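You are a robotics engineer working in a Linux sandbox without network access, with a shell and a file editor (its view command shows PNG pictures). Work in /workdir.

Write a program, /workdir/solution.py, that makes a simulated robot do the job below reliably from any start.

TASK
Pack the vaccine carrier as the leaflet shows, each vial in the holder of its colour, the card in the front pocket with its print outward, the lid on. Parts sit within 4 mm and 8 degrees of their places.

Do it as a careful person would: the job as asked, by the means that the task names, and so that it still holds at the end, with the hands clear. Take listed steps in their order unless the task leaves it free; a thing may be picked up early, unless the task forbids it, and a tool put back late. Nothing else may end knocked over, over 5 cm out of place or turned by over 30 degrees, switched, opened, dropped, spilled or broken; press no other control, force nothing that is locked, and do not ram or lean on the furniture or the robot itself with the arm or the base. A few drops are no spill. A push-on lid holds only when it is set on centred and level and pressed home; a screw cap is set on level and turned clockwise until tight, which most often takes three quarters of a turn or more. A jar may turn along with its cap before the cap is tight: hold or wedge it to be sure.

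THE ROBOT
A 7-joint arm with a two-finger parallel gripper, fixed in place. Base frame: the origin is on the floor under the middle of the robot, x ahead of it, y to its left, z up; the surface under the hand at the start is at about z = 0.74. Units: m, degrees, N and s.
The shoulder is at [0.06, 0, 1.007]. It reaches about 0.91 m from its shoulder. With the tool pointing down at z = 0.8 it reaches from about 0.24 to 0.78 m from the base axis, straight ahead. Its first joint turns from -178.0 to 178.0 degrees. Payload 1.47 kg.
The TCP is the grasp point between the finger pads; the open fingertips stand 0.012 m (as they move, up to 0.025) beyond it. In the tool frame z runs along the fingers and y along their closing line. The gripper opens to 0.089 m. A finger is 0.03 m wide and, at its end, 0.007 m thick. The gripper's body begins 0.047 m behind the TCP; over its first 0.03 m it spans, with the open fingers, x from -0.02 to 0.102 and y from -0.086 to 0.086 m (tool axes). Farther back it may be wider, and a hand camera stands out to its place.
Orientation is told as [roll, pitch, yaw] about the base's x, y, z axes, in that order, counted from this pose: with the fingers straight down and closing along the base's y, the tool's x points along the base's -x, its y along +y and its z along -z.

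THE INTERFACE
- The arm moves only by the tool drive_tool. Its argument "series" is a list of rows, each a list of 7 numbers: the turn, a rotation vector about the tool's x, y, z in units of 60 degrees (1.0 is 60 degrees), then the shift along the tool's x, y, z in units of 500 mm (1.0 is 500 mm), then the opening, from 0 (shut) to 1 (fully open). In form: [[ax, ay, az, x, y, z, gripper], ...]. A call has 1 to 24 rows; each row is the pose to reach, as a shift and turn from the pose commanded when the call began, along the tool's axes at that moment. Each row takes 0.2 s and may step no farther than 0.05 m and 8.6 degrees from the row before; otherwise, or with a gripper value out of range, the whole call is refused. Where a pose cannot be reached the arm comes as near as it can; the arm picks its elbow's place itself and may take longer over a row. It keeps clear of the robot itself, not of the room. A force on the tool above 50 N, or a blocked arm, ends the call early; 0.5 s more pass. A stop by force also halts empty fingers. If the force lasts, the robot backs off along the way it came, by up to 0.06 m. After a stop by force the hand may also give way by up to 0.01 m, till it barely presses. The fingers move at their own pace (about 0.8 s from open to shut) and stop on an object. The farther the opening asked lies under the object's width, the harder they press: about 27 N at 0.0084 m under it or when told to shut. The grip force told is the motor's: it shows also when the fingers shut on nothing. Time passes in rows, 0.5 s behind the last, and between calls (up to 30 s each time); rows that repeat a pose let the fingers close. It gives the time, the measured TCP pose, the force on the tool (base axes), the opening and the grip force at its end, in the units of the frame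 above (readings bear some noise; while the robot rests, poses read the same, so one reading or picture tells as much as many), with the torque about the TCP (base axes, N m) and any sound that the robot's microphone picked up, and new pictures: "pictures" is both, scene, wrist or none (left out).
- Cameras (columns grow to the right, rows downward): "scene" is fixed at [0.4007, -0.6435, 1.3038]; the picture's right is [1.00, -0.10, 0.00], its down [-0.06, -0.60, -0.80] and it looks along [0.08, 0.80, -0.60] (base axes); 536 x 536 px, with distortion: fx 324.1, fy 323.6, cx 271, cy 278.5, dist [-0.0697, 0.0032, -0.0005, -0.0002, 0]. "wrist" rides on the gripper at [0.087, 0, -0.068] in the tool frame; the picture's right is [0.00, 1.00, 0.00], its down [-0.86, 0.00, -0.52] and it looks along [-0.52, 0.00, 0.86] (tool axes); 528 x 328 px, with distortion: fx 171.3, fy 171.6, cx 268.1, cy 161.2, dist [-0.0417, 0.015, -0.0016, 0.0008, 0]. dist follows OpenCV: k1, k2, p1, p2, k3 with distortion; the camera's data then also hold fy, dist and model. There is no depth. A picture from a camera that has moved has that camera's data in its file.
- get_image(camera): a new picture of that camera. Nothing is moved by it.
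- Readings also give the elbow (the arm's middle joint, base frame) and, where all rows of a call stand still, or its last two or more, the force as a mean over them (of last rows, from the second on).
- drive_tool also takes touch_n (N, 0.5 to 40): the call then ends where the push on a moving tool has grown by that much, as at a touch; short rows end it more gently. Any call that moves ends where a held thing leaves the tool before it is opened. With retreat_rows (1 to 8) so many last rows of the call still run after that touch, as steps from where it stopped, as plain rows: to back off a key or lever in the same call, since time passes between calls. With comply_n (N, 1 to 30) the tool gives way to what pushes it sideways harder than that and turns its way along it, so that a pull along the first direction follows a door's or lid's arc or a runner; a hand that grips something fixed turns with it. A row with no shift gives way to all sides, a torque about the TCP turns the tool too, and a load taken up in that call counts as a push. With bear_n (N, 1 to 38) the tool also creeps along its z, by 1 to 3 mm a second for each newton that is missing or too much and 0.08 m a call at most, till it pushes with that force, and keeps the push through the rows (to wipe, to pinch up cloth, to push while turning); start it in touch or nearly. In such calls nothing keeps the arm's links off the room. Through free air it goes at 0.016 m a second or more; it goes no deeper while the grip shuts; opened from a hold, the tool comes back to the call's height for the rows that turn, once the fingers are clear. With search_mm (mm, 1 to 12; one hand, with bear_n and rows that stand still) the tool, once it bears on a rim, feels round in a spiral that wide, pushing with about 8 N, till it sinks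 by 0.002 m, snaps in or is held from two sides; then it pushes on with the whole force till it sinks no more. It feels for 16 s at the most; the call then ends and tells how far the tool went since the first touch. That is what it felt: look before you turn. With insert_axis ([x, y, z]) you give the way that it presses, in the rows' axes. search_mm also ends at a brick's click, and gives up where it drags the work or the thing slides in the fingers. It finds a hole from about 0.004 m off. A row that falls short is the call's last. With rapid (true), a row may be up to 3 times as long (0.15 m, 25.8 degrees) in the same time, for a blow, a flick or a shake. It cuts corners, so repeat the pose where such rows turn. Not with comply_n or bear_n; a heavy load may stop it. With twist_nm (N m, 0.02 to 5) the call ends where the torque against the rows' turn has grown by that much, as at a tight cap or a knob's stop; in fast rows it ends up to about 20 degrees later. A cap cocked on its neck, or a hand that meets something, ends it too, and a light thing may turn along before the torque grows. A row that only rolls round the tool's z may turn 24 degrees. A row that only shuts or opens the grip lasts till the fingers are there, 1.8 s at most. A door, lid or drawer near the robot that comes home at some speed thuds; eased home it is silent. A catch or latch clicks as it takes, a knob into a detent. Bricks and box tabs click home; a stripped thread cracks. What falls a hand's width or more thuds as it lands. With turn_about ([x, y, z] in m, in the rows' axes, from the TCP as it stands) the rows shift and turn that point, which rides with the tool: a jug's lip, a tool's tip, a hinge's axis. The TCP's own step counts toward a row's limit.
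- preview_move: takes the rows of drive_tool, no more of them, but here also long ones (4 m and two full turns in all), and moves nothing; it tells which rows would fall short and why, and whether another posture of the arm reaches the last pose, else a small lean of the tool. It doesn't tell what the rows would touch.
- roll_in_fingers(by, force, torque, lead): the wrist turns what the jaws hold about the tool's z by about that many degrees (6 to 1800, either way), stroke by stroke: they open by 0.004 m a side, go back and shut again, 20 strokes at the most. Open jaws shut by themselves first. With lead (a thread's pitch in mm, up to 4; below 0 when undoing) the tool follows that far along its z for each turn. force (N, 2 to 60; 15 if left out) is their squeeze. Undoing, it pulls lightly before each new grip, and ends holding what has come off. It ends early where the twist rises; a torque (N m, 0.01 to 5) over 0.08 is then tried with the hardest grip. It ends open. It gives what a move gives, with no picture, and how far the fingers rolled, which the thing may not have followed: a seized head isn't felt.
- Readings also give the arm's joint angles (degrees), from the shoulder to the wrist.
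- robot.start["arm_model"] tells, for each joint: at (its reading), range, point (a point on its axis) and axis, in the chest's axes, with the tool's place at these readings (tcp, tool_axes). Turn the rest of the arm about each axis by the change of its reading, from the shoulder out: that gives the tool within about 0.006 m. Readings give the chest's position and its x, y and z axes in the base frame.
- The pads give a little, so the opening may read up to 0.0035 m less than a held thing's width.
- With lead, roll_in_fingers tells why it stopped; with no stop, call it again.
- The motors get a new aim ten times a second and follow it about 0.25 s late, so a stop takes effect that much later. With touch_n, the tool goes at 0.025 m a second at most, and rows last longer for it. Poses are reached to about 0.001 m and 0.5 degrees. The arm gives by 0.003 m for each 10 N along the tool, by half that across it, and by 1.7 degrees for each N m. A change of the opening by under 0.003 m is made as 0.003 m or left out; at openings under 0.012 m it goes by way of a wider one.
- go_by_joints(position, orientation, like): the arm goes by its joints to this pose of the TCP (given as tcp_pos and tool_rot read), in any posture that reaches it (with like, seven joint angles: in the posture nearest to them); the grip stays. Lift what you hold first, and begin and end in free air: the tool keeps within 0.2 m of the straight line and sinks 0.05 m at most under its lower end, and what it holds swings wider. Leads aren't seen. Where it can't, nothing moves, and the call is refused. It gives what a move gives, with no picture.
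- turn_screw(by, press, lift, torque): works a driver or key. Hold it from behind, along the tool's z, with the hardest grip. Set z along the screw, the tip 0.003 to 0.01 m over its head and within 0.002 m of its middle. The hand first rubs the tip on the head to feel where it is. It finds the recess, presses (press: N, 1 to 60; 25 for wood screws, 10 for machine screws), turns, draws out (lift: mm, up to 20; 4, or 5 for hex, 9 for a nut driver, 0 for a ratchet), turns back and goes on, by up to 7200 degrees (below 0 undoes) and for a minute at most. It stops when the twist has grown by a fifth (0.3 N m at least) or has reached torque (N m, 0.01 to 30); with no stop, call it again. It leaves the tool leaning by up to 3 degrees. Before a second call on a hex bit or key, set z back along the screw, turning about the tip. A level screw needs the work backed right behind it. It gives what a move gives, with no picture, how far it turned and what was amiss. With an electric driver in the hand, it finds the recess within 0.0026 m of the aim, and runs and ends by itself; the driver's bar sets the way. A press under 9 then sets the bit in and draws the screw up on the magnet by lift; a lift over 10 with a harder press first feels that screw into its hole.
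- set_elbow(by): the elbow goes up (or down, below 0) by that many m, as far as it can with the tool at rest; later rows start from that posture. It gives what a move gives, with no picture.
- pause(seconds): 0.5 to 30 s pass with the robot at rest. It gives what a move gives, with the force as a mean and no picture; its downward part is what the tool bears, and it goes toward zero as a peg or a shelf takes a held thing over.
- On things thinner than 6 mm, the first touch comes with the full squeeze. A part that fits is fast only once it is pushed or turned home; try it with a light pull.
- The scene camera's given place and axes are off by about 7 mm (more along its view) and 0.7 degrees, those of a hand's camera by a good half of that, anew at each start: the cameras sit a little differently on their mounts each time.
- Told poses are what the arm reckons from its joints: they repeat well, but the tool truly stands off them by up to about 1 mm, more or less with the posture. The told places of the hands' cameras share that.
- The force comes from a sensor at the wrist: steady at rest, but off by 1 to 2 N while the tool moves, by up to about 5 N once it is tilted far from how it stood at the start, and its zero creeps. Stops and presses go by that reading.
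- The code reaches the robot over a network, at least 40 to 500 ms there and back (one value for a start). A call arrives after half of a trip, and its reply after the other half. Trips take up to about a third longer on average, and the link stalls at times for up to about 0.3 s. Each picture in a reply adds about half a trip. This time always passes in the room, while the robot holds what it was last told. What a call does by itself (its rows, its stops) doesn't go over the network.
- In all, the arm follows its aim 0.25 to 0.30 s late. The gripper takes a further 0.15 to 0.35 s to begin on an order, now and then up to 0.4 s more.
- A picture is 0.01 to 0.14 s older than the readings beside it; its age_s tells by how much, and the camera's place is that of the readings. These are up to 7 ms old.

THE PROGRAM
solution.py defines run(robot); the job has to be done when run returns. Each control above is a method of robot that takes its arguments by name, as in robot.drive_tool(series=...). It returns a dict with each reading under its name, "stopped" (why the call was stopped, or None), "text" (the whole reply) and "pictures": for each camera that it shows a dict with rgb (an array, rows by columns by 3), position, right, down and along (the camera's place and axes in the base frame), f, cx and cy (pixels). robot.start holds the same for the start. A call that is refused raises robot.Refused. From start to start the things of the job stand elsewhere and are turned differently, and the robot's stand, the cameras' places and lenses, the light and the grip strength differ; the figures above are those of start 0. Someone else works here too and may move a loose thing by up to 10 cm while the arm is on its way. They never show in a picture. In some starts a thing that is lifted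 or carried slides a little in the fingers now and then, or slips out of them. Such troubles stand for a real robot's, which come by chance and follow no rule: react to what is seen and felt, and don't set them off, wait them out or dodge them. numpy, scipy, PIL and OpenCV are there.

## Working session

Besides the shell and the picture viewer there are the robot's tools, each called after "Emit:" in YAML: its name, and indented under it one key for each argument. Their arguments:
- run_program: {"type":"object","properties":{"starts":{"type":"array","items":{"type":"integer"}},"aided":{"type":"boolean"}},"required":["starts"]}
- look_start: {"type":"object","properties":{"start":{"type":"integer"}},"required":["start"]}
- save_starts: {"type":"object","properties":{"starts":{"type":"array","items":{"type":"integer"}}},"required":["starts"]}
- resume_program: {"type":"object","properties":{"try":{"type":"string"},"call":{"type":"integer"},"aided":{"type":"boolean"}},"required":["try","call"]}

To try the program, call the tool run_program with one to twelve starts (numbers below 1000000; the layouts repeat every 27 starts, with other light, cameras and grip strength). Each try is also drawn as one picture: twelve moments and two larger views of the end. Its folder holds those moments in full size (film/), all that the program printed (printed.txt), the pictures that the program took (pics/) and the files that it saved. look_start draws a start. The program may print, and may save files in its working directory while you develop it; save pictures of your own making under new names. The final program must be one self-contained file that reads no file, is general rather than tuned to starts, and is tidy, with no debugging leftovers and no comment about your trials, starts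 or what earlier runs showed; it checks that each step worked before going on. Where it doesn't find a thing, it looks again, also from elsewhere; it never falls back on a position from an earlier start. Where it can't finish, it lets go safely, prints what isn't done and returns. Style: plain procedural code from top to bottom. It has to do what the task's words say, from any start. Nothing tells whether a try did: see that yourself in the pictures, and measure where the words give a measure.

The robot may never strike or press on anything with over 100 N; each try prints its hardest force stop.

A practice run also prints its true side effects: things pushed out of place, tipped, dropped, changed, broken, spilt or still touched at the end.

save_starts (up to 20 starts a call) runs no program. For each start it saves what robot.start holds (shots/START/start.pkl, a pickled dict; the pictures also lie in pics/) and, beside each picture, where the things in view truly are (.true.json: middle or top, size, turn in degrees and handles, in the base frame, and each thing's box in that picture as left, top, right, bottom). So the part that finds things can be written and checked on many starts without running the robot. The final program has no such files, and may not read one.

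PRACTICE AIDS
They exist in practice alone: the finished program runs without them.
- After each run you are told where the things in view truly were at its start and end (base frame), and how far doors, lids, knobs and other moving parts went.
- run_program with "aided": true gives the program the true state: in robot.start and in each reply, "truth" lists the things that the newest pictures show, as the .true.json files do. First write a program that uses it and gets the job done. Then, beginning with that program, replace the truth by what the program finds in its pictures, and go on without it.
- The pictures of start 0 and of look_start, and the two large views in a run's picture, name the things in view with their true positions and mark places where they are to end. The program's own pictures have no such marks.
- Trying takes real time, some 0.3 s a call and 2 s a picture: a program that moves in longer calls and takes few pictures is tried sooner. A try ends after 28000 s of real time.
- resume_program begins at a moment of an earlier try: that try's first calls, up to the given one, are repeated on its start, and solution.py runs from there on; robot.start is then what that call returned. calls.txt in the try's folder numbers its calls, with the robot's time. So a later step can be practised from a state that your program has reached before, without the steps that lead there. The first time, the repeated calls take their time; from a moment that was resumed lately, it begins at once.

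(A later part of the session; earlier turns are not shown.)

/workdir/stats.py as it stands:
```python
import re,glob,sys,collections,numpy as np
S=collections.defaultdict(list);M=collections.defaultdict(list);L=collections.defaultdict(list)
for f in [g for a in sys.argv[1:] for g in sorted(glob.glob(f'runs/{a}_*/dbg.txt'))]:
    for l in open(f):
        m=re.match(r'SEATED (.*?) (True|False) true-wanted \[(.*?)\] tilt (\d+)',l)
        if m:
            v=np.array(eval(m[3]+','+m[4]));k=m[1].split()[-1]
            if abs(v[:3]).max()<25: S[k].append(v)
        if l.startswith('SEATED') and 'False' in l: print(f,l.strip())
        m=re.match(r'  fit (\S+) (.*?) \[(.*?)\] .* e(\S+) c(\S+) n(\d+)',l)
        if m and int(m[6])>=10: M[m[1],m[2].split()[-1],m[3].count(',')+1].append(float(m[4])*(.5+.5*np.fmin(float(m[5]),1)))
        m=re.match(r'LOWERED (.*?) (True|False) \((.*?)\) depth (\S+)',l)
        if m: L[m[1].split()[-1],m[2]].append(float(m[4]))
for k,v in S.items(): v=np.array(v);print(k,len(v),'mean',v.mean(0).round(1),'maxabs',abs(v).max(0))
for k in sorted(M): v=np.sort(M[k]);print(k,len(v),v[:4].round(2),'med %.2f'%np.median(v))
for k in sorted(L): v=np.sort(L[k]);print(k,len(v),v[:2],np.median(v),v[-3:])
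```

Emit:
run_program:
  starts: [5002,3068,5013,5014,5015,5016,5017,5018,5019,5020,5021,5022]
  aided: true

```text
start 5002: the program ran to its end; ended at 1007 s after 494 calls; force stops 0; side effects: none; picture: runs/058_start5002/film.png
truly, at the start (base frame, m): vaccine carrier middle [0.524, 0.196, 0.814], turned -92.0 degrees; coolant pack middle [0.422, -0.035, 0.799], turned -90.0 degrees; coolant pack middle [0.484, -0.035, 0.799], turned -90.0 degrees; coolant pack middle [0.546, -0.035, 0.799], turned -90.0 degrees; coolant pack middle [0.608, -0.035, 0.799], turned -90.0 degrees; green vial holder middle [0.43, 0.598, 0.758], turned -87.0 degrees; green-capped vial middle [0.378, 0.536, 0.767], turned -92.0 degrees; green-capped vial middle [0.379, 0.499, 0.767], turned -67.0 degrees; green-capped vial middle [0.383, 0.425, 0.767], turned -42.0 degrees; orange vial holder middle [0.437, 0.442, 0.758], turned -87.0 degrees; orange-capped vial middle [0.374, 0.61, 0.767], turned -117.0 degrees; orange-capped vial middle [0.376, 0.573, 0.767], turned -92.0 degrees; orange-capped vial middle [0.381, 0.462, 0.767], turned -67.0 degrees; orange-capped vial middle [0.385, 0.388, 0.767], turned -42.0 degrees; carrier thermometer middle [0.472, -0.211, 0.769], turned -93.0 degrees; foam cover middle [0.57, -0.195, 0.76], turned -90.0 degrees
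truly, at the end (base frame, m): vaccine carrier middle [0.524, 0.196, 0.814], turned -92.0 degrees; record card middle [0.399, 0.2, 0.848], turned -92.0 degrees; carrier lid middle [0.527, 0.195, 0.911], turned -92.0 degrees; coolant tray middle [0.515, -0.115, 0.757], turned -90.0 degrees
Setback: the pack slipped out of the fingers.
The carrier is packed.
END cpu 23 time 1007.4 calls 494 pics 98

start 3068: the program ran to its end; ended at 988 s after 496 calls; force stops 0; side effects: none; picture: runs/058_start3068/film.png
truly, at the start (base frame, m): vaccine carrier middle [0.6, 0.096, 0.814], turned -88.0 degrees; coolant pack middle [0.472, -0.135, 0.799], turned -90.0 degrees; coolant pack middle [0.534, -0.135, 0.799], turned -90.0 degrees; coolant pack middle [0.596, -0.135, 0.799], turned -90.0 degrees; coolant pack middle [0.658, -0.135, 0.799], turned -90.0 degrees; green vial holder middle [0.483, 0.483, 0.758], turned -92.0 degrees; green-capped vial middle [0.43, 0.537, 0.767], turned -122.0 degrees; green-capped vial middle [0.426, 0.426, 0.767], turned -97.0 degrees; green-capped vial middle [0.425, 0.389, 0.767], turned -72.0 degrees; green-capped vial middle [0.422, 0.316, 0.767], turned -47.0 degrees; orange vial holder middle [0.477, 0.327, 0.758], turned -92.0 degrees; orange-capped vial middle [0.429, 0.5, 0.767], turned -122.0 degrees; orange-capped vial middle [0.427, 0.463, 0.767], turned -97.0 degrees; orange-capped vial middle [0.423, 0.353, 0.767], turned -72.0 degrees; orange-capped vial middle [0.42, 0.279, 0.767], turned -47.0 degrees; carrier thermometer middle [0.504, -0.241, 0.769], turned -164.0 degrees
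truly, at the end (base frame, m): vaccine carrier middle [0.6, 0.096, 0.814], turned -88.0 degrees; record card middle [0.476, 0.092, 0.848], turned -88.0 degrees; carrier lid middle [0.604, 0.097, 0.911], turned -88.0 degrees
Setback: the orange holder slipped out of the fingers.
The carrier is packed.
END cpu 24 time 988.4 calls 495 pics 97

start 5013: the program ran to its end; ended at 1172 s after 524 calls; force stops 0; side effects: none; picture: runs/058_start5013/film.png
truly, at the start (base frame, m): vaccine carrier middle [0.664, 0.099, 0.814], turned -88.0 degrees; coolant pack middle [0.522, -0.135, 0.799], turned -90.0 degrees; coolant pack middle [0.584, -0.135, 0.799], turned -90.0 degrees; coolant pack middle [0.646, -0.135, 0.799], turned -90.0 degrees; coolant pack middle [0.708, -0.135, 0.799], turned -90.0 degrees; green vial holder middle [0.539, 0.506, 0.758], turned -90.0 degrees; green-capped vial middle [0.484, 0.558, 0.767], turned -120.0 degrees; green-capped vial middle [0.485, 0.447, 0.767], turned -95.0 degrees; green-capped vial middle [0.485, 0.41, 0.767], turned -70.0 degrees; green-capped vial middle [0.485, 0.336, 0.767], turned -45.0 degrees; orange vial holder middle [0.54, 0.35, 0.758], turned -90.0 degrees; orange-capped vial middle [0.484, 0.521, 0.767], turned -120.0 degrees; orange-capped vial middle [0.485, 0.484, 0.767], turned -95.0 degrees; orange-capped vial middle [0.485, 0.373, 0.767], turned -70.0 degrees; orange-capped vial middle [0.485, 0.299, 0.767], turned -45.0 degrees; carrier thermometer middle [0.516, -0.24, 0.769], turned 102.0 degrees
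truly, at the end (base frame, m): vaccine carrier middle [0.664, 0.099, 0.814], turned -88.0 degrees; record card middle [0.541, 0.095, 0.848], turned -88.0 degrees; carrier lid middle [0.667, 0.099, 0.911], turned -88.0 degrees
Setback: the pack slipped out of the fingers.
Setback: the card slipped out of the fingers.
The carrier is packed.
END cpu 24 time 1172.0 calls 523 pics 104

start 5014: the program ran to its end; ended at 1010 s after 504 calls; force stops 0; side effects: none; picture: runs/058_start5014/film.png
truly, at the start (base frame, m): vaccine carrier middle [0.679, 0.044, 0.814], turned -88.0 degrees; coolant pack middle [0.572, -0.185, 0.799], turned -90.0 degrees; coolant pack middle [0.634, -0.185, 0.799], turned -90.0 degrees; coolant pack middle [0.696, -0.185, 0.799], turned -90.0 degrees; coolant pack middle [0.758, -0.185, 0.799], turned -90.0 degrees; green vial holder middle [0.591, 0.439, 0.758], turned -89.0 degrees; green-capped vial middle [0.535, 0.49, 0.767], turned -119.0 degrees; green-capped vial middle [0.537, 0.379, 0.767], turned -94.0 degrees; green-capped vial middle [0.537, 0.342, 0.767], turned -69.0 degrees; green-capped vial middle [0.538, 0.268, 0.767], turned -44.0 degrees; orange vial holder middle [0.593, 0.283, 0.758], turned -89.0 degrees; orange-capped vial middle [0.536, 0.453, 0.767], turned -119.0 degrees; orange-capped vial middle [0.536, 0.416, 0.767], turned -94.0 degrees; orange-capped vial middle [0.538, 0.305, 0.767], turned -69.0 degrees; orange-capped vial middle [0.539, 0.231, 0.767], turned -44.0 degrees; carrier thermometer middle [0.613, -0.377, 0.769], turned -117.0 degrees
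truly, at the end (base frame, m): vaccine carrier middle [0.679, 0.044, 0.814], turned -88.0 degrees; record card middle [0.554, 0.04, 0.848], turned -88.0 degrees; carrier lid middle [0.682, 0.044, 0.911], turned -88.0 degrees
Setback: the pack slipped out of the fingers.
The carrier is packed.
END cpu 22 time 1009.9 calls 504 pics 99

start 5015: the program ran to its end; ended at 943 s after 486 calls; force stops 0; side effects: none; picture: runs/058_start5015/film.png
truly, at the start (base frame, m): vaccine carrier middle [0.675, 0.156, 0.814], turned -91.0 degrees; coolant pack middle [0.572, -0.085, 0.799], turned -90.0 degrees; coolant pack middle [0.634, -0.085, 0.799], turned -90.0 degrees; coolant pack middle [0.696, -0.085, 0.799], turned -90.0 degrees; coolant pack middle [0.758, -0.085, 0.799], turned -90.0 degrees; green vial holder middle [0.585, 0.544, 0.758], turned -88.0 degrees; green-capped vial middle [0.528, 0.595, 0.767], turned -118.0 degrees; green-capped vial middle [0.531, 0.484, 0.767], turned -93.0 degrees; green-capped vial middle [0.532, 0.447, 0.767], turned -68.0 degrees; green-capped vial middle [0.535, 0.373, 0.767], turned -43.0 degrees; orange vial holder middle [0.589, 0.388, 0.758], turned -88.0 degrees; orange-capped vial middle [0.529, 0.558, 0.767], turned -118.0 degrees; orange-capped vial middle [0.53, 0.521, 0.767], turned -93.0 degrees; orange-capped vial middle [0.534, 0.41, 0.767], turned -68.0 degrees; orange-capped vial middle [0.536, 0.336, 0.767], turned -43.0 degrees; carrier thermometer middle [0.508, -0.114, 0.765], turned -97.0 degrees
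truly, at the end (base frame, m): vaccine carrier middle [0.675, 0.156, 0.814], turned -91.0 degrees; record card middle [0.551, 0.16, 0.848], turned -92.0 degrees; carrier lid middle [0.678, 0.155, 0.911], turned -91.0 degrees
The carrier is packed.
END cpu 22 time 943.4 calls 485 pics 94

start 5016: the program ran to its end; ended at 971 s after 501 calls; force stops 0; side effects: none; picture: runs/058_start5016/film.png
truly, at the start (base frame, m): vaccine carrier middle [0.597, 0.099, 0.814], turned -93.0 degrees; coolant pack middle [0.522, -0.135, 0.799], turned -90.0 degrees; coolant pack middle [0.584, -0.135, 0.799], turned -90.0 degrees; coolant pack middle [0.646, -0.135, 0.799], turned -90.0 degrees; coolant pack middle [0.708, -0.135, 0.799], turned -90.0 degrees; green vial holder middle [0.532, 0.488, 0.758], turned -90.0 degrees; green-capped vial middle [0.477, 0.54, 0.767], turned -120.0 degrees; green-capped vial middle [0.477, 0.429, 0.767], turned -95.0 degrees; green-capped vial middle [0.477, 0.392, 0.767], turned -70.0 degrees; green-capped vial middle [0.477, 0.318, 0.767], turned -45.0 degrees; orange vial holder middle [0.532, 0.332, 0.758], turned -90.0 degrees; orange-capped vial middle [0.477, 0.503, 0.767], turned -120.0 degrees; orange-capped vial middle [0.477, 0.466, 0.767], turned -95.0 degrees; orange-capped vial middle [0.477, 0.355, 0.767], turned -70.0 degrees; orange-capped vial middle [0.477, 0.281, 0.767], turned -45.0 degrees; carrier thermometer middle [0.563, -0.255, 0.769], turned -90.0 degrees
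truly, at the end (base frame, m): vaccine carrier middle [0.597, 0.099, 0.814], turned -93.0 degrees; record card middle [0.474, 0.107, 0.848], turned -93.0 degrees; carrier lid middle [0.6, 0.099, 0.911], turned -93.0 degrees
Setback: the green holder is not where it was.
The carrier is packed.
END cpu 24 time 970.5 calls 501 pics 99

start 5017: the program ran to its end; ended at 1029 s after 481 calls; force stops 0; side effects: none; picture: runs/058_start5017/film.png
truly, at the start (base frame, m): vaccine carrier middle [0.661, 0.054, 0.814], turned -91.0 degrees; coolant pack middle [0.522, -0.185, 0.799], turned -90.0 degrees; coolant pack middle [0.584, -0.185, 0.799], turned -90.0 degrees; coolant pack middle [0.646, -0.185, 0.799], turned -90.0 degrees; coolant pack middle [0.708, -0.185, 0.799], turned -90.0 degrees; green vial holder middle [0.541, 0.454, 0.758], turned -91.0 degrees; green-capped vial middle [0.486, 0.507, 0.767], turned -121.0 degrees; green-capped vial middle [0.484, 0.396, 0.767], turned -96.0 degrees; green-capped vial middle [0.484, 0.359, 0.767], turned -71.0 degrees; green-capped vial middle [0.482, 0.285, 0.767], turned -46.0 degrees; orange vial holder middle [0.538, 0.298, 0.758], turned -91.0 degrees; orange-capped vial middle [0.486, 0.47, 0.767], turned -121.0 degrees; orange-capped vial middle [0.485, 0.433, 0.767], turned -96.0 degrees; orange-capped vial middle [0.483, 0.322, 0.767], turned -71.0 degrees; orange-capped vial middle [0.482, 0.248, 0.767], turned -46.0 degrees; carrier thermometer middle [0.563, -0.305, 0.769], turned -90.0 degrees
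truly, at the end (base frame, m): vaccine carrier middle [0.661, 0.054, 0.814], turned -91.0 degrees; record card middle [0.538, 0.056, 0.848], turned -91.0 degrees; carrier lid middle [0.664, 0.055, 0.911], turned -91.0 degrees
The carrier is packed.
END cpu 23 time 1029.0 calls 480 pics 92

start 5018: the program ran to its end; ended at 1154 s after 529 calls; force stops 0; side effects: none; picture: runs/058_start5018/film.png
truly, at the start (base frame, m): vaccine carrier middle [0.704, 0.1, 0.814], turned -86.0 degrees; coolant pack middle [0.572, -0.135, 0.799], turned -90.0 degrees; coolant pack middle [0.634, -0.135, 0.799], turned -90.0 degrees; coolant pack middle [0.696, -0.135, 0.799], turned -90.0 degrees; coolant pack middle [0.758, -0.135, 0.799], turned -90.0 degrees; green vial holder middle [0.582, 0.488, 0.758], turned -90.0 degrees; green-capped vial middle [0.527, 0.54, 0.767], turned -120.0 degrees; green-capped vial middle [0.527, 0.429, 0.767], turned -95.0 degrees; green-capped vial middle [0.527, 0.392, 0.767], turned -70.0 degrees; green-capped vial middle [0.527, 0.318, 0.767], turned -45.0 degrees; orange vial holder middle [0.582, 0.332, 0.758], turned -90.0 degrees; orange-capped vial middle [0.527, 0.503, 0.767], turned -120.0 degrees; orange-capped vial middle [0.527, 0.466, 0.767], turned -95.0 degrees; orange-capped vial middle [0.527, 0.355, 0.767], turned -70.0 degrees; orange-capped vial middle [0.527, 0.281, 0.767], turned -45.0 degrees; carrier thermometer middle [0.557, -0.248, 0.769], turned 108.0 degrees
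truly, at the end (base frame, m): vaccine carrier middle [0.704, 0.1, 0.814], turned -86.0 degrees; record card middle [0.58, 0.092, 0.848], turned -86.0 degrees; carrier lid middle [0.706, 0.101, 0.911], turned -86.0 degrees
Setback: the pack is not seen in its place.
Setback: the pack slipped out of the fingers.
The carrier is packed.
END cpu 24 time 1153.4 calls 529 pics 104

start 5019: the program ran to its end; ended at 1003 s after 508 calls; force stops 0; side effects: none; picture: runs/058_start5019/film.png
truly, at the start (base frame, m): vaccine carrier middle [0.672, 0.045, 0.814], turned -89.0 degrees; coolant pack middle [0.523, -0.186, 0.799], turned -91.0 degrees; coolant pack middle [0.585, -0.187, 0.799], turned -91.0 degrees; coolant pack middle [0.647, -0.188, 0.799], turned -91.0 degrees; coolant pack middle [0.709, -0.189, 0.799], turned -91.0 degrees; green vial holder middle [0.525, 0.447, 0.758], turned -85.0 degrees; green-capped vial middle [0.466, 0.494, 0.767], turned -115.0 degrees; green-capped vial middle [0.476, 0.383, 0.767], turned -90.0 degrees; green-capped vial middle [0.479, 0.346, 0.767], turned -65.0 degrees; green-capped vial middle [0.486, 0.273, 0.767], turned -40.0 degrees; orange vial holder middle [0.539, 0.292, 0.758], turned -85.0 degrees; orange-capped vial middle [0.469, 0.457, 0.767], turned -115.0 degrees; orange-capped vial middle [0.473, 0.42, 0.767], turned -90.0 degrees; orange-capped vial middle [0.483, 0.31, 0.767], turned -65.0 degrees; orange-capped vial middle [0.489, 0.236, 0.767], turned -40.0 degrees; carrier thermometer middle [0.561, -0.306, 0.769], turned -91.0 degrees
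truly, at the end (base frame, m): vaccine carrier middle [0.672, 0.045, 0.814], turned -89.0 degrees; record card middle [0.547, 0.043, 0.848], turned -89.0 degrees; carrier lid middle [0.675, 0.045, 0.911], turned -89.0 degrees
Setback: the pack slipped out of the fingers.
The carrier is packed.
END cpu 23 time 1002.6 calls 508 pics 98

start 5020: the program ran to its end; ended at 1013 s after 482 calls; force stops 0; side effects: none; picture: runs/058_start5020/film.png
truly, at the start (base frame, m): vaccine carrier middle [0.612, 0.196, 0.814], turned -86.0 degrees; coolant pack middle [0.472, -0.035, 0.799], turned -90.0 degrees; coolant pack middle [0.534, -0.035, 0.799], turned -90.0 degrees; coolant pack middle [0.596, -0.035, 0.799], turned -90.0 degrees; coolant pack middle [0.658, -0.035, 0.799], turned -90.0 degrees; green vial holder middle [0.48, 0.61, 0.758], turned -88.0 degrees; green-capped vial middle [0.424, 0.661, 0.767], turned -118.0 degrees; green-capped vial middle [0.427, 0.55, 0.767], turned -93.0 degrees; green-capped vial middle [0.428, 0.513, 0.767], turned -68.0 degrees; green-capped vial middle [0.43, 0.439, 0.767], turned -43.0 degrees; orange vial holder middle [0.485, 0.454, 0.758], turned -88.0 degrees; orange-capped vial middle [0.425, 0.624, 0.767], turned -118.0 degrees; orange-capped vial middle [0.426, 0.587, 0.767], turned -93.0 degrees; orange-capped vial middle [0.429, 0.476, 0.767], turned -68.0 degrees; orange-capped vial middle [0.431, 0.402, 0.767], turned -43.0 degrees; carrier thermometer middle [0.491, -0.159, 0.769], turned 165.0 degrees
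truly, at the end (base frame, m): vaccine carrier middle [0.612, 0.196, 0.814], turned -86.0 degrees; record card middle [0.488, 0.186, 0.848], turned -86.0 degrees; carrier lid middle [0.615, 0.196, 0.911], turned -86.0 degrees; coolant tray middle [0.565, -0.115, 0.757], turned -90.0 degrees
The carrier is packed.
END cpu 22 time 1013.2 calls 481 pics 93

start 5021: the program ran to its end; ended at 1022 s after 498 calls; force stops 0; side effects: none; picture: runs/058_start5021/film.png
truly, at the start (base frame, m): vaccine carrier middle [0.721, 0.1, 0.814], turned -90.0 degrees; coolant pack middle [0.572, -0.135, 0.799], turned -90.0 degrees; coolant pack middle [0.634, -0.135, 0.799], turned -90.0 degrees; coolant pack middle [0.696, -0.135, 0.799], turned -90.0 degrees; coolant pack middle [0.758, -0.135, 0.799], turned -90.0 degrees; green vial holder middle [0.589, 0.523, 0.758], turned -94.0 degrees; green-capped vial middle [0.538, 0.578, 0.767], turned -124.0 degrees; green-capped vial middle [0.531, 0.467, 0.767], turned -99.0 degrees; green-capped vial middle [0.528, 0.431, 0.767], turned -74.0 degrees; green-capped vial middle [0.523, 0.357, 0.767], turned -49.0 degrees; orange vial holder middle [0.579, 0.367, 0.758], turned -94.0 degrees; orange-capped vial middle [0.535, 0.541, 0.767], turned -124.0 degrees; orange-capped vial middle [0.533, 0.504, 0.767], turned -99.0 degrees; orange-capped vial middle [0.526, 0.394, 0.767], turned -74.0 degrees; orange-capped vial middle [0.521, 0.32, 0.767], turned -49.0 degrees; carrier thermometer middle [0.5, -0.266, 0.765], turned -41.0 degrees
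truly, at the end (base frame, m): vaccine carrier middle [0.721, 0.1, 0.814], turned -90.0 degrees; record card middle [0.596, 0.099, 0.848], turned -90.0 degrees; carrier lid middle [0.724, 0.099, 0.911], turned -90.0 degrees
Setback: the lid is not where it was.
The carrier is packed.
END cpu 21 time 1021.8 calls 498 pics 99

start 5022: the program ran to its end; ended at 993 s after 504 calls; force stops 0; side effects: none; picture: runs/058_start5022/film.png
truly, at the start (base frame, m): vaccine carrier middle [0.613, 0.043, 0.814], turned -89.0 degrees; coolant pack middle [0.471, -0.181, 0.799], turned -90.0 degrees; coolant pack middle [0.533, -0.181, 0.799], turned -90.0 degrees; coolant pack middle [0.595, -0.181, 0.799], turned -90.0 degrees; coolant pack middle [0.657, -0.181, 0.799], turned -90.0 degrees; green vial holder middle [0.494, 0.451, 0.758], turned -92.0 degrees; green-capped vial middle [0.441, 0.505, 0.767], turned -122.0 degrees; green-capped vial middle [0.436, 0.395, 0.767], turned -97.0 degrees; green-capped vial middle [0.435, 0.358, 0.767], turned -72.0 degrees; green-capped vial middle [0.432, 0.284, 0.767], turned -47.0 degrees; orange vial holder middle [0.487, 0.295, 0.758], turned -92.0 degrees; orange-capped vial middle [0.439, 0.468, 0.767], turned -122.0 degrees; orange-capped vial middle [0.438, 0.432, 0.767], turned -97.0 degrees; orange-capped vial middle [0.433, 0.321, 0.767], turned -72.0 degrees; orange-capped vial middle [0.43, 0.247, 0.767], turned -47.0 degrees; carrier thermometer middle [0.512, -0.301, 0.769], turned -90.0 degrees
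truly, at the end (base frame, m): vaccine carrier middle [0.613, 0.043, 0.814], turned -89.0 degrees; record card middle [0.488, 0.041, 0.848], turned -89.0 degrees; carrier lid middle [0.616, 0.043, 0.911], turned -90.0 degrees; vial tray middle [0.463, 0.374, 0.746], turned -92.0 degrees
The carrier is packed.
END cpu 23 time 993.1 calls 504 pics 95
```

```bash
cd /workdir && python3 stats.py 058 | head -40; python3 stats.py 055 | head -9; grep -h "PICKED.*vial" runs/058_*/dbg.txt | head -20
```

```text
runs/058_start5018/dbg.txt SEATED pack False true-wanted [-0.5, 1.9, -0.3] tilt 0
holder 24 mean [-0.1  0.5  0.9  0. ] maxabs [2.3 2.2 1.8 0. ]
vial 96 mean [ 0.   0.4 -0.   0. ] maxabs [2.5 2.6 1.2 0. ]
thermometer 12 mean [-0.3  0.4  0.7  0. ] maxabs [1.9 1.4 1.5 0. ]
pack 49 mean [ 0.2  0.4 -0.3  0. ] maxabs [1.3 1.9 1.2 0. ]
cover 2 mean [-0.1 -0.8  0.1  0. ] maxabs [0.7 1.  0.2 0. ]
card 2 mean [-0.1  0.3 -0.4  2. ] maxabs [1.  0.9 0.6 2. ]
lid 4 mean [-0.5  0.8 -0.4  0. ] maxabs [1.6 1.1 0.6 0. ]
('find_carrier', 'carrier', 6) 48 [0.9  0.9  0.9  0.91] med 0.95
('fit_held', 'cover', 1) 19 [0.77 0.79 0.82 0.83] med 0.89
('fit_held', 'holder', 1) 26 [0.86 0.86 0.9  0.91] med 0.95
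('fit_held', 'lid', 1) 16 [0.75 0.82 0.87 0.89] med 0.94
('fit_held', 'thermometer', 1) 12 [0.69 0.72 0.73 0.74] med 0.80
('pick', 'card', 1) 13 [0.8  0.84 0.86 0.89] med 0.91
('pick', 'cover', 1) 12 [0.8  0.81 0.82 0.86] med 0.87
('pick', 'holder', 1) 26 [0.19 0.91 0.93 0.95] med 0.99
('pick', 'lid', 1) 13 [0.   0.83 0.9  0.91] med 0.96
('pick', 'pack', 1) 54 [0.59 0.6  0.61 0.71] med 0.84
('pick', 'thermometer', 1) 12 [0.72 0.8  0.82 0.84] med 0.95
('pick', 'vial', 1) 96 [0.73 0.73 0.75 0.77] med 0.89
('refit', 'card', 1) 13 [0.82 0.82 0.84 0.86] med 0.89
('refit', 'card', 2) 13 [0.84 0.84 0.85 0.86] med 0.90
('refit', 'cover', 1) 12 [0.86 0.88 0.89 0.9 ] med 0.91
('refit', 'cover', 2) 12 [0.78 0.83 0.84 0.86] med 0.88
('refit', 'holder', 1) 119 [0.8  0.86 0.88 0.89] med 1.00
('refit', 'holder', 2) 25 [0.88 0.94 0.95 0.96] med 0.97
('refit', 'lid', 1) 13 [0.99 0.99 0.99 0.99] med 1.00
('refit', 'lid', 2) 12 [0.86 0.92 0.94 0.95] med 0.96
('refit', 'pack', 1) 54 [0.57 0.68 0.69 0.7 ] med 0.86
('refit', 'pack', 2) 54 [0.63 0.63 0.67 0.69] med 0.83
('refit', 'thermometer', 1) 12 [0.8  0.86 0.94 0.98] med 1.00
('refit', 'thermometer', 2) 12 [0.77 0.78 0.84 0.89] med 0.92
('refit', 'vial', 1) 96 [0.63 0.69 0.69 0.73] med 0.84
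('refit', 'vial', 2) 96 [0.7  0.73 0.74 0.78] med 0.86
('seated', 'card', 1) 12 [0.92 0.92 0.92 0.97] med 0.97
('seated', 'cover', 1) 12 [0.93 0.94 0.94 0.94] med 0.96
('seated', 'holder', 1) 24 [0.97 0.97 0.97 0.99] med 1.00
('seated', 'lid', 1) 24 [0.83 0.92 0.93 0.95] med 0.98
('seated', 'pack', 1) 49 [0.73 0.84 0.84 0.85] med 0.92
('seated', 'pack', 2) 1 [0.7] med 0.70
runs/055_start3068/dbg.txt SEATED green vial False true-wanted [0.3, -30.8, 1.1] tilt 0
holder 24 mean [-0.   0.2  1.   0. ] maxabs [1.8 1.5 1.7 0. ]
vial 95 mean [ 0.  -0.1  0.1  0. ] maxabs [2.  2.5 1.1 0. ]
thermometer 11 mean [ 0.3 -0.   0.7  0. ] maxabs [1.7 1.5 1.1 0. ]
pack 44 mean [ 0.3  0.1 -0.2  0. ] maxabs [1.3 1.6 1.  0. ]
cover 3 mean [ 0.3 -0.1  0.5  0. ] maxabs [0.6 1.  0.5 0. ]
card 1 mean [-0.6  0.4 -0.2  2. ] maxabs [0.6 0.4 0.2 2. ]
lid 2 mean [-0.5  0.9 -0.1  0. ] maxabs [1.5 0.9 0.1 0. ]
('find_carrier', 'carrier', 6) 48 [0.89 0.89 0.9  0.9 ] med 0.95
PICKED orange vial 0.0176 28.4 [-0.4, 0.5, -0.1]
PICKED orange vial 0.0176 27.6 [-0.4, 0.5, -0.4]
PICKED orange vial 0.0179 27.9 [-0.6, 0.1, 0.1]
PICKED orange vial 0.0179 28.0 [-0.7, 0.2, -0.2]
PICKED green vial 0.0176 27.9 [-0.4, 0.3, -0.1]
PICKED green vial 0.0176 27.1 [-0.4, 0.4, -0.2]
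PICKED green vial 0.0176 28.2 [-0.6, 0.0, 0.1]
PICKED green vial 0.0179 27.2 [-0.5, 0.2, -0.2]
PICKED orange vial 0.0176 27.6 [-0.2, 0.0, -0.5]
PICKED orange vial 0.0176 27.9 [-0.2, 0.4, -0.4]
PICKED orange vial 0.0179 28.2 [-0.1, 0.3, -0.5]
PICKED orange vial 0.0179 28.1 [-0.4, -0.1, -0.4]
PICKED green vial 0.0176 27.9 [-0.3, 0.1, 0.0]
PICKED green vial 0.0176 27.9 [-0.3, -0.2, -0.2]
PICKED green vial 0.0179 28.3 [-0.5, -0.3, -0.3]
PICKED green vial 0.0179 27.6 [-0.3, -0.5, -0.1]
PICKED orange vial 0.0172 27.8 [-0.3, -0.3, -0.3]
PICKED orange vial 0.0176 28.0 [-0.6, -0.1, -0.5]
PICKED orange vial 0.018 27.8 [0.0, 0.3, -0.4]
PICKED orange vial 0.018 28.4 [0.0, 0.1, -0.1]
```

```bash
cd /workdir && grep -n -B14 -A6 "not seen in its place" runs/058_start5018/dbg.txt | cut -c1-220 | head -70; cat tail.py
```

```text
324-  drive 359 {'touch_n': 3.5} t 782.6 stop  err 0.0006 [0.7014, 0.1702, 0.9304] F [-0.9, -0.5, -2.6] w 0.0229 
325-  drive 360 {'touch_n': 3.5} t 786.6 stop  err 0.0004 [0.7015, 0.1704, 0.8882] F [-1.0, -0.5, -2.7] w 0.0229 
326-  drive 361 {'touch_n': 3.5} t 789.9 stop stopped in row 13: the force on the tool changed by as much  err 0.0040 [0.7004, 0.1705, 0.8793] F [-1.3, -0.7, -1.3] w 0.0229 
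327-LOWERED pack True (0, 0) depth -1.1 [-1.3, -0.7, -1.3] (-0.0009 0.0853 0.0189 y89.8 t0.1)
328-LOOK 73 pack_next/seated call 365 [0.701, 0.171, 0.942, 273.2, 30.1, 0.1] q [-30, 55, 62, 71, -18, 69, -74]
329-  fit track_carrier carrier [73] (0.7062 0.0999 0.7403 y4.0 t0.0) e1.00 c1.00 n55 d [-0.1, -0.5, 0.0] [0.0, 0.0, 0.0]
330-  fit seated pack [73] (0.7022 0.1850 0.7563 y91.7 t1.8) e1.00 c1.00 n22 d [-0.4, -1.9, -4.0] [-1.7, -0.3, -2.3]
331-LOOK 74 seated/watch call 368 [0.674, 0.237, 0.958, 116.2, 9.9, 0.0] q [15, 41, 17, 62, -21, 80, 96]
332-  fit track_carrier carrier [74] (0.7062 0.1000 0.7403 y3.9 t0.0) e1.00 c1.00 n60 d [0.1, 0.1, -0.0] [0.0, 0.0, -0.0]
333-  fit seated pack [73, 74] (0.7017 0.1826 0.7553 y93.6 t1.7) e0.70 c1.00 n64 d [-2.9, -1.1, -5.0] [-1.3, 1.0, -0.3]
334-LOOK 75 seated/watch call 371 [0.707, 0.127, 0.958, 276.1, 10.0, 0.1] q [-18, 49, 49, 61, -25, 80, -74]
335-  fit track_carrier carrier [75] (0.7066 0.0999 0.7403 y4.0 t0.0) e1.00 c1.00 n94 d [0.3, -0.2, 0.0] [0.0, 0.0, 0.1]
336-  fit seated pack [73, 74, 75] (0.7024 0.1861 0.7545 y93.8 t2.1) e0.61 c1.00 n119 d [0.8, -1.8, -5.8] [-1.8, -1.1, -0.2]
337-SEATED pack False true-wanted [-0.5, 1.9, -0.3] tilt 0
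338:PRINT Setback: the pack is not seen in its place.
339-PLAN pack effort 3.6 [0.7, 0.168, 0.874, 274.839, 31.063, 2.072] [0.702, 0.17, 0.88, 273.987, 30.0, 0.0]
340-LOOK 76 pick/watch call 373 [0.703, 0.084, 0.973, 274.7, 31.1, 1.7] q [-36, 51, 58, 68, -11, 75, -84]
341-  fit refit pack [76] (0.7025 0.1879 0.7540 y93.5 t2.1) e0.78 c1.00 n41 d [1.8, -0.2, -0.5] [-0.0, 0.0, -0.3]
342-LOOK 77 pack_next/pick call 377 [0.698, 0.17, 0.909, 274.3, 31.1, 1.8] q [-31, 54, 57, 78, -14, 61, -78]
343-  fit pick pack [77] (0.7029 0.1860 0.7553 y93.5 t2.1) e0.87 c1.00 n23 d [-1.9, -0.4, 1.2] [0.0, 0.0, -0.0]
344-  fit refit pack [76, 77] (0.7027 0.1870 0.7572 y93.4 t2.1) e0.75 c1.00 n64 d [-0.9, -0.3, 3.1] [0.0, 0.0, -0.1]


# ======== dev logging
import pickle as _pk, time as _tm, traceback as _tb, copy as _cp, builtins as _bi
_LOG=[];_TXT=[];_N=[1];_TR=[None]
def dbg(*a): _TXT.append(' '.join(str(x) for x in a))
def print(*a): dbg('PRINT',*a);_bi.print(*a)
def ps(T): return '(%.4f %.4f %.4f y%.1f t%.1f)'%(*T[:3,3],yaw_of(T),tilt_of(T))
def rs(r): return ps(r['pose'])+' e%.2f c%.2f n%d'%(r['edges'],r['colour'],r['seen'])
def _snapstate(): return _cp.deepcopy({k:v for k,v in STATE.items() if k not in('robot','reply')})
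def _centre(h): return apply(h['pose'],[0,0,height_of(h)/2])
def _true(h):
    if not _TR[0]: return None
    word={'cover':'cover','pack':'pack','card':'card','lid':'lid','vial':'capped','fallen vial':'capped','holder':'holder','thermometer':'thermo','carrier':'vaccine carrier'}[family(h)]
    T=[t for t in _TR[0] if word in t['name'] or (word=='cover' and 'pad' in t['name'])]
    return min(T,key=lambda t:norm(np.array(t['centre'])-_centre(h))) if T else None
def look():
    r=STATE['robot'].get_image(camera='wrist');pic=r['pictures']['wrist']
    v=make_view(pic,STATE['tool'],STATE['reply']['width']);v['id']=len(_LOG)
    who='/'.join(f.name for f in _tb.extract_stack()[-5:-1] if f.name not in('run','_run0','<module>','w','pack','persist'))
    small=dict(pic,rgb=cv2.imencode('.jpg',np.asarray(pic['rgb'],np.uint8)[:,:,::-1],[cv2.IMWRITE_JPEG_QUALITY,96,cv2.IMWRITE_JPEG_SAMPLING_FACTOR,cv2.IMWRITE_JPEG_SAMPLING_FACTOR_444])[1])
    T=r.get('truth');_TR[0]=T['things'] if isinstance(T,dict) else T
    _LOG.append(dict(pic=small,tool=STATE['tool'],width=STATE['reply']['width'],state=_snapstate(),who=who,truth=_TR[0],call=_N[0]))
    dbg('LOOK',v['id'],who,'call',_N[0],np.round(coordinates(STATE['tool']),3).tolist(),'q',np.round(STATE['reply']['joint angles']).astype(int).tolist())
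    _N[0]+=1
    h=STATE['held'];t=h and _true(h)
    if t: dbg('  TRUTH',h['kind'],t['name'],'tool-frame diff',np.round((np.array(t['centre'])-_centre(h))@STATE['tool'][:3,:3]*1000,1).tolist(),'tilt',t['tilt'],'w',STATE['reply']['width'])
    return v
_drive0=drive
def drive(poses,**o):
    try: return _drive0(poses,**o)
    finally:
        r=STATE['reply'];_N[0]+=1;err=norm(STATE['tool'][:3,3]-poses[-1][:3,3])
        if r['stopped'] or err>.003 or o or norm(r['contact_force'])>6: dbg('  drive',_N[0]-1,o,'t',r['time_s'],'stop',(r['stopped'] or '')[:60],'err %.4f'%err,r['tcp_pos'],'F',r['contact_force'],'w',r['width'],r['joint angles'] if err>.003 and not r['stopped'] else '')
        if STATE['held'] and STATE['held']['kind']=='cover': dbg('  foam w',r['width'],'gf',r['gripper_force'])
        for l in r['text'].split('\n'):
            if any(w in l.lower() for w in ('sound','hear','click','thud')): dbg('  SOUND',_N[0]-1,l)
_fit0=fit
def fit(kind,pose,views,*a,**k):
    r=_fit0(kind,pose,views,*a,**k)
    st=_tb.extract_stack();who=st[-3 if st[-2].name=='measure' else -2].name
    if who not in('search','best_fit','<genexpr>') and (who!='review' or (merit(r)<.45 and r['seen']>.3*len(MODELS[kind]['edges']))):
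        d=inv(pose)@r['pose']
        dbg('  fit',who,kind,[v.get('id') for v in views],rs(r),'d',np.round(d[:3,3]*1000,1).tolist(),np.round(Rotation.from_matrix(d[:3,:3]).as_rotvec(degrees=True),1).tolist())
    return r
_bf0=best_fit
def best_fit(kind,poses,views,*a):
    r=_bf0(kind,poses,views,*a);d=inv(poses[0])@r['pose']
    dbg('  fit',_tb.extract_stack()[-2].name,kind,[v.get('id') for v in views],rs(r),'d',np.round(d[:3,3]*1000,1).tolist(),np.round(Rotation.from_matrix(d[:3,:3]).as_rotvec(degrees=True),1).tolist())
    return r
def _wrap(name,before=None,after=None):
    f=globals()[name]
    def w(*a,**k):
        if before: before(*a,**k)
        r=f(*a,**k)
        if after: after(r,*a,**k)
        return r
    globals()[name]=w
def _count(*a): _N[0]+=1
_wrap('unwind',lambda: dbg('UNWIND') if STATE['awkward'] or abs(STATE['reply']['joint angles'][2])>80 else None)
_wrap('search',None,lambda r,kind,views,*a,**k: dbg('  search',kind,[v.get('id') for v in views],'; '.join(rs(x) for x in r)))
_wrap('choose',None,lambda c,t,p: dbg('PLAN',t['kind'],*(['effort %.1f'%c['effort'],np.round(coordinates(t['pose']@c['tool']),3).tolist(),np.round(coordinates(p['base']['pose']@c['seat']@c['tool']),3).tolist()] if c else ['NONE'])))
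_wrap('twist_of',None,lambda r,t,v: dbg('  twist',r,'true',_true(t) and round(wrap(_true(t)['yaw']-90-yaw_of(t['pose']),180),1)))
_wrap('pick',None,lambda r,t: dbg('PICKED',t['kind'],STATE['reply']['width'],STATE['reply']['gripper_force'],STATE['reply']['contact_force']))
_wrap('lower',None,lambda r,t,p,s: dbg('LOWERED',t['kind'],r,s,'depth %.1f'%(1000*(t['pose']-p['base']['pose']@t['grip']['seat'])[2,3]),STATE['reply']['contact_force'],ps(inv(p['base']['pose'])@t['pose'])))
def _seated(r,t,p):
    q=_true(t);s=''
    if q: s='true-wanted %s tilt %s'%(np.round((np.array(q['centre'])-apply(p['base']['pose']@p['pose'],[0,0,height_of(t)/2]))@STATE['carrier']['pose'][:3,:3]*1000,1).tolist(),q['tilt'])
    dbg('SEATED',t['kind'],r,s)
_wrap('seated',None,_seated)
_run0=run
def run(robot):
    t=_tm.process_time()
    try: globals().get('experiment',_run0)(robot)
    except Exception: print(_tb.format_exc())
    dbg('END cpu %.0f time'%(_tm.process_time()-t),STATE['reply']['time_s'],'calls',_N[0],'pics',len(_LOG))
    _pk.dump(dict(log=_LOG,end=_snapstate()),open('log.pkl','wb'));open('dbg.txt','w').write('\n'.join(_TXT)+'\n')
    _bi.print(_TXT[-1])
```

```bash
cd /workdir && for s in 5002 3068 5013 5014 5018 5019; do echo "== $s"; grep -B5 "slipped out" runs/058_start$s/dbg.txt | cut -c1-200; done
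```

```text
== 5002
LOOK 67 pack_next/pick call 323 [0.477, -0.036, 0.898, 180.7, 10.0, 0.0] q [-16, -11, 11, 144, 5, 37, -10]
  fit pick pack [67] (0.4843 -0.0356 0.7436 y-0.0 t0.0) e0.78 c1.00 n49 d [-0.0, -0.4, 0.8] [0.0, 0.0, -0.4]
  fit refit pack [66, 67] (0.4844 -0.0353 0.7434 y0.1 t0.0) e0.84 c1.00 n105 d [0.0, -0.1, 0.6] [0.0, 0.0, -0.2]
  drive 325 {'touch_n': 4} t 657.1 stop  err 0.0004 [0.4773, -0.0352, 0.8633] F [0.0, -1.0, 0.2] w 0.0352 
  drive 327 {} t 660.7 stop stopped in row 6: the held thing left the tool; the commande err 0.1125 [0.4769, -0.0349, 0.9205] F [-0.1, -0.8, 0.2] w 0.0102 
PRINT Setback: the pack slipped out of the fingers.
== 3068
LOOK 11 pack_next/pick call 30 [0.477, 0.326, 0.818, 267.5, 4.9, 0.1] q [7, 24, 31, 117, -13, 40, -42]
  fit pick orange holder [11] (0.4775 0.3273 0.7431 y177.4 t0.0) e1.00 c1.00 n76 d [0.5, 0.1, -0.3] [0.0, 0.0, -0.0]
  fit refit orange holder [10, 11] (0.4777 0.3274 0.7432 y177.5 t0.0) e0.96 c1.00 n156 d [0.4, 0.0, -0.1] [0.0, 0.0, 0.0]
  drive 32 {'touch_n': 4} t 76.4 stop  err 0.0005 [0.478, 0.3253, 0.7827] F [-0.1, 0.1, -0.1] w 0.0472 
  drive 34 {} t 80.3 stop stopped in row 6: the held thing left the tool; the commande err 0.1055 [0.4774, 0.3256, 0.8458] F [-0.7, 0.1, -0.2] w 0.0224 
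PRINT Setback: the orange holder slipped out of the fingers.
== 5013
LOOK 76 pack_next/pick call 378 [0.698, -0.135, 0.897, 179.9, 15.1, 0.2] q [-8, 29, -6, 94, 9, 42, -18]
  fit pick pack [76] (0.7080 -0.1354 0.7434 y0.1 t0.0) e0.88 c1.00 n48 d [-0.3, 0.1, 0.9] [0.0, 0.0, 0.1]
  fit refit pack [75, 76] (0.7081 -0.1354 0.7430 y0.2 t0.0) e0.72 c1.00 n100 d [-0.1, 0.1, 0.6] [0.0, 0.0, 0.2]
  drive 380 {'touch_n': 4} t 854.2 stop  err 0.0003 [0.6987, -0.1354, 0.8624] F [-0.3, 0.0, 0.3] w 0.0352 
  drive 382 {} t 858.1 stop stopped in row 6: the held thing left the tool; the commande err 0.1117 [0.6989, -0.1356, 0.9201] F [-0.2, -0.1, 0.1] w 0.0088 
PRINT Setback: the pack slipped out of the fingers.
--
LOOK 90 pack_next/pick call 451 [0.465, -0.314, 0.901, 89.7, -0.1, 0.2] q [-27, 12, -11, 113, 3, 55, 50]
  fit pick card [90] (0.5150 -0.3149 0.7435 y0.1 t0.0) e0.91 c1.00 n44 d [-0.4, 0.3, 0.7] [0.0, 0.0, 0.1]
  fit refit card [89, 90] (0.5147 -0.3155 0.7442 y-0.0 t0.0) e0.90 c1.00 n88 d [-0.6, -0.3, 1.5] [0.0, 0.0, -0.1]
  drive 453 {'touch_n': 4} t 1013.4 stop  err 0.0003 [0.515, -0.3155, 0.8666] F [-0.2, -0.2, 0.3] w 0.02 
  drive 455 {} t 1017.0 stop stopped in row 5: the held thing left the tool; the commande err 0.1257 [0.5146, -0.3154, 0.9089] F [-0.2, -0.6, 0.1] w 0.0 
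PRINT Setback: the card slipped out of the fingers.
== 5014
LOOK 71 pack_next/pick call 349 [0.69, -0.185, 0.899, 180.1, 9.6, 0.1] q [-45, 39, 37, 84, -24, 56, -4]
  fit pick pack [71] (0.6965 -0.1854 0.7449 y-0.2 t0.0) e0.86 c1.00 n49 d [-0.2, -0.1, 1.1] [0.0, 0.0, -0.5]
  fit refit pack [70, 71] (0.6966 -0.1854 0.7448 y-0.1 t0.0) e0.84 c1.00 n95 d [-0.1, -0.1, 1.0] [0.0, 0.0, -0.4]
  drive 351 {'touch_n': 4} t 702.5 stop  err 0.0005 [0.6894, -0.1857, 0.864] F [0.1, 0.4, 1.1] w 0.0351 
  drive 353 {} t 706.0 stop stopped in row 6: the held thing left the tool; the commande err 0.1110 [0.69, -0.1855, 0.9216] F [-0.4, 0.2, 0.9] w 0.009 
PRINT Setback: the pack slipped out of the fingers.
== 5018
LOOK 81 pack_next/pick call 400 [0.746, -0.136, 0.897, 180.6, 19.9, -0.1] q [-35, 39, 29, 85, -20, 41, -2]
  fit pick pack [81] (0.7568 -0.1360 0.7442 y-0.3 t0.0) e0.91 c1.00 n45 d [-0.7, 0.0, 1.6] [0.0, 0.0, -0.7]
  fit refit pack [80, 81] (0.7571 -0.1361 0.7443 y-0.2 t0.0) e0.75 c1.00 n101 d [-0.4, -0.0, 1.7] [0.0, 0.0, -0.7]
  drive 402 {'touch_n': 4} t 877.9 stop  err 0.0010 [0.7455, -0.137, 0.8637] F [0.1, 0.4, -0.3] w 0.0356 
  drive 404 {} t 881.5 stop stopped in row 6: the held thing left the tool; the commande err 0.1140 [0.7455, -0.1376, 0.9184] F [-0.3, 0.2, 0.0] w 0.0092 
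PRINT Setback: the pack slipped out of the fingers.
== 5019
LOOK 71 pack_next/pick call 354 [0.64, -0.188, 0.898, 179.5, 10.0, 0.2] q [-44, 26, 29, 100, -13, 48, -10]
  fit pick pack [71] (0.6462 -0.1885 0.7444 y179.0 t0.0) e0.84 c1.00 n49 d [1.1, 0.1, 1.3] [0.0, 0.0, -0.3]
  fit refit pack [70, 71] (0.6463 -0.1885 0.7445 y179.2 t0.0) e0.83 c1.00 n106 d [1.0, 0.1, 1.4] [0.0, 0.0, -0.2]
  drive 356 {'touch_n': 4} t 703.7 stop  err 0.0005 [0.6393, -0.1886, 0.8644] F [-0.4, -0.4, 0.4] w 0.0352 
  drive 358 {} t 707.1 stop stopped in row 6: the held thing left the tool; the commande err 0.1116 [0.6394, -0.1891, 0.9216] F [-0.2, -0.5, 0.1] w 0.0088 
PRINT Setback: the pack slipped out of the fingers.
```

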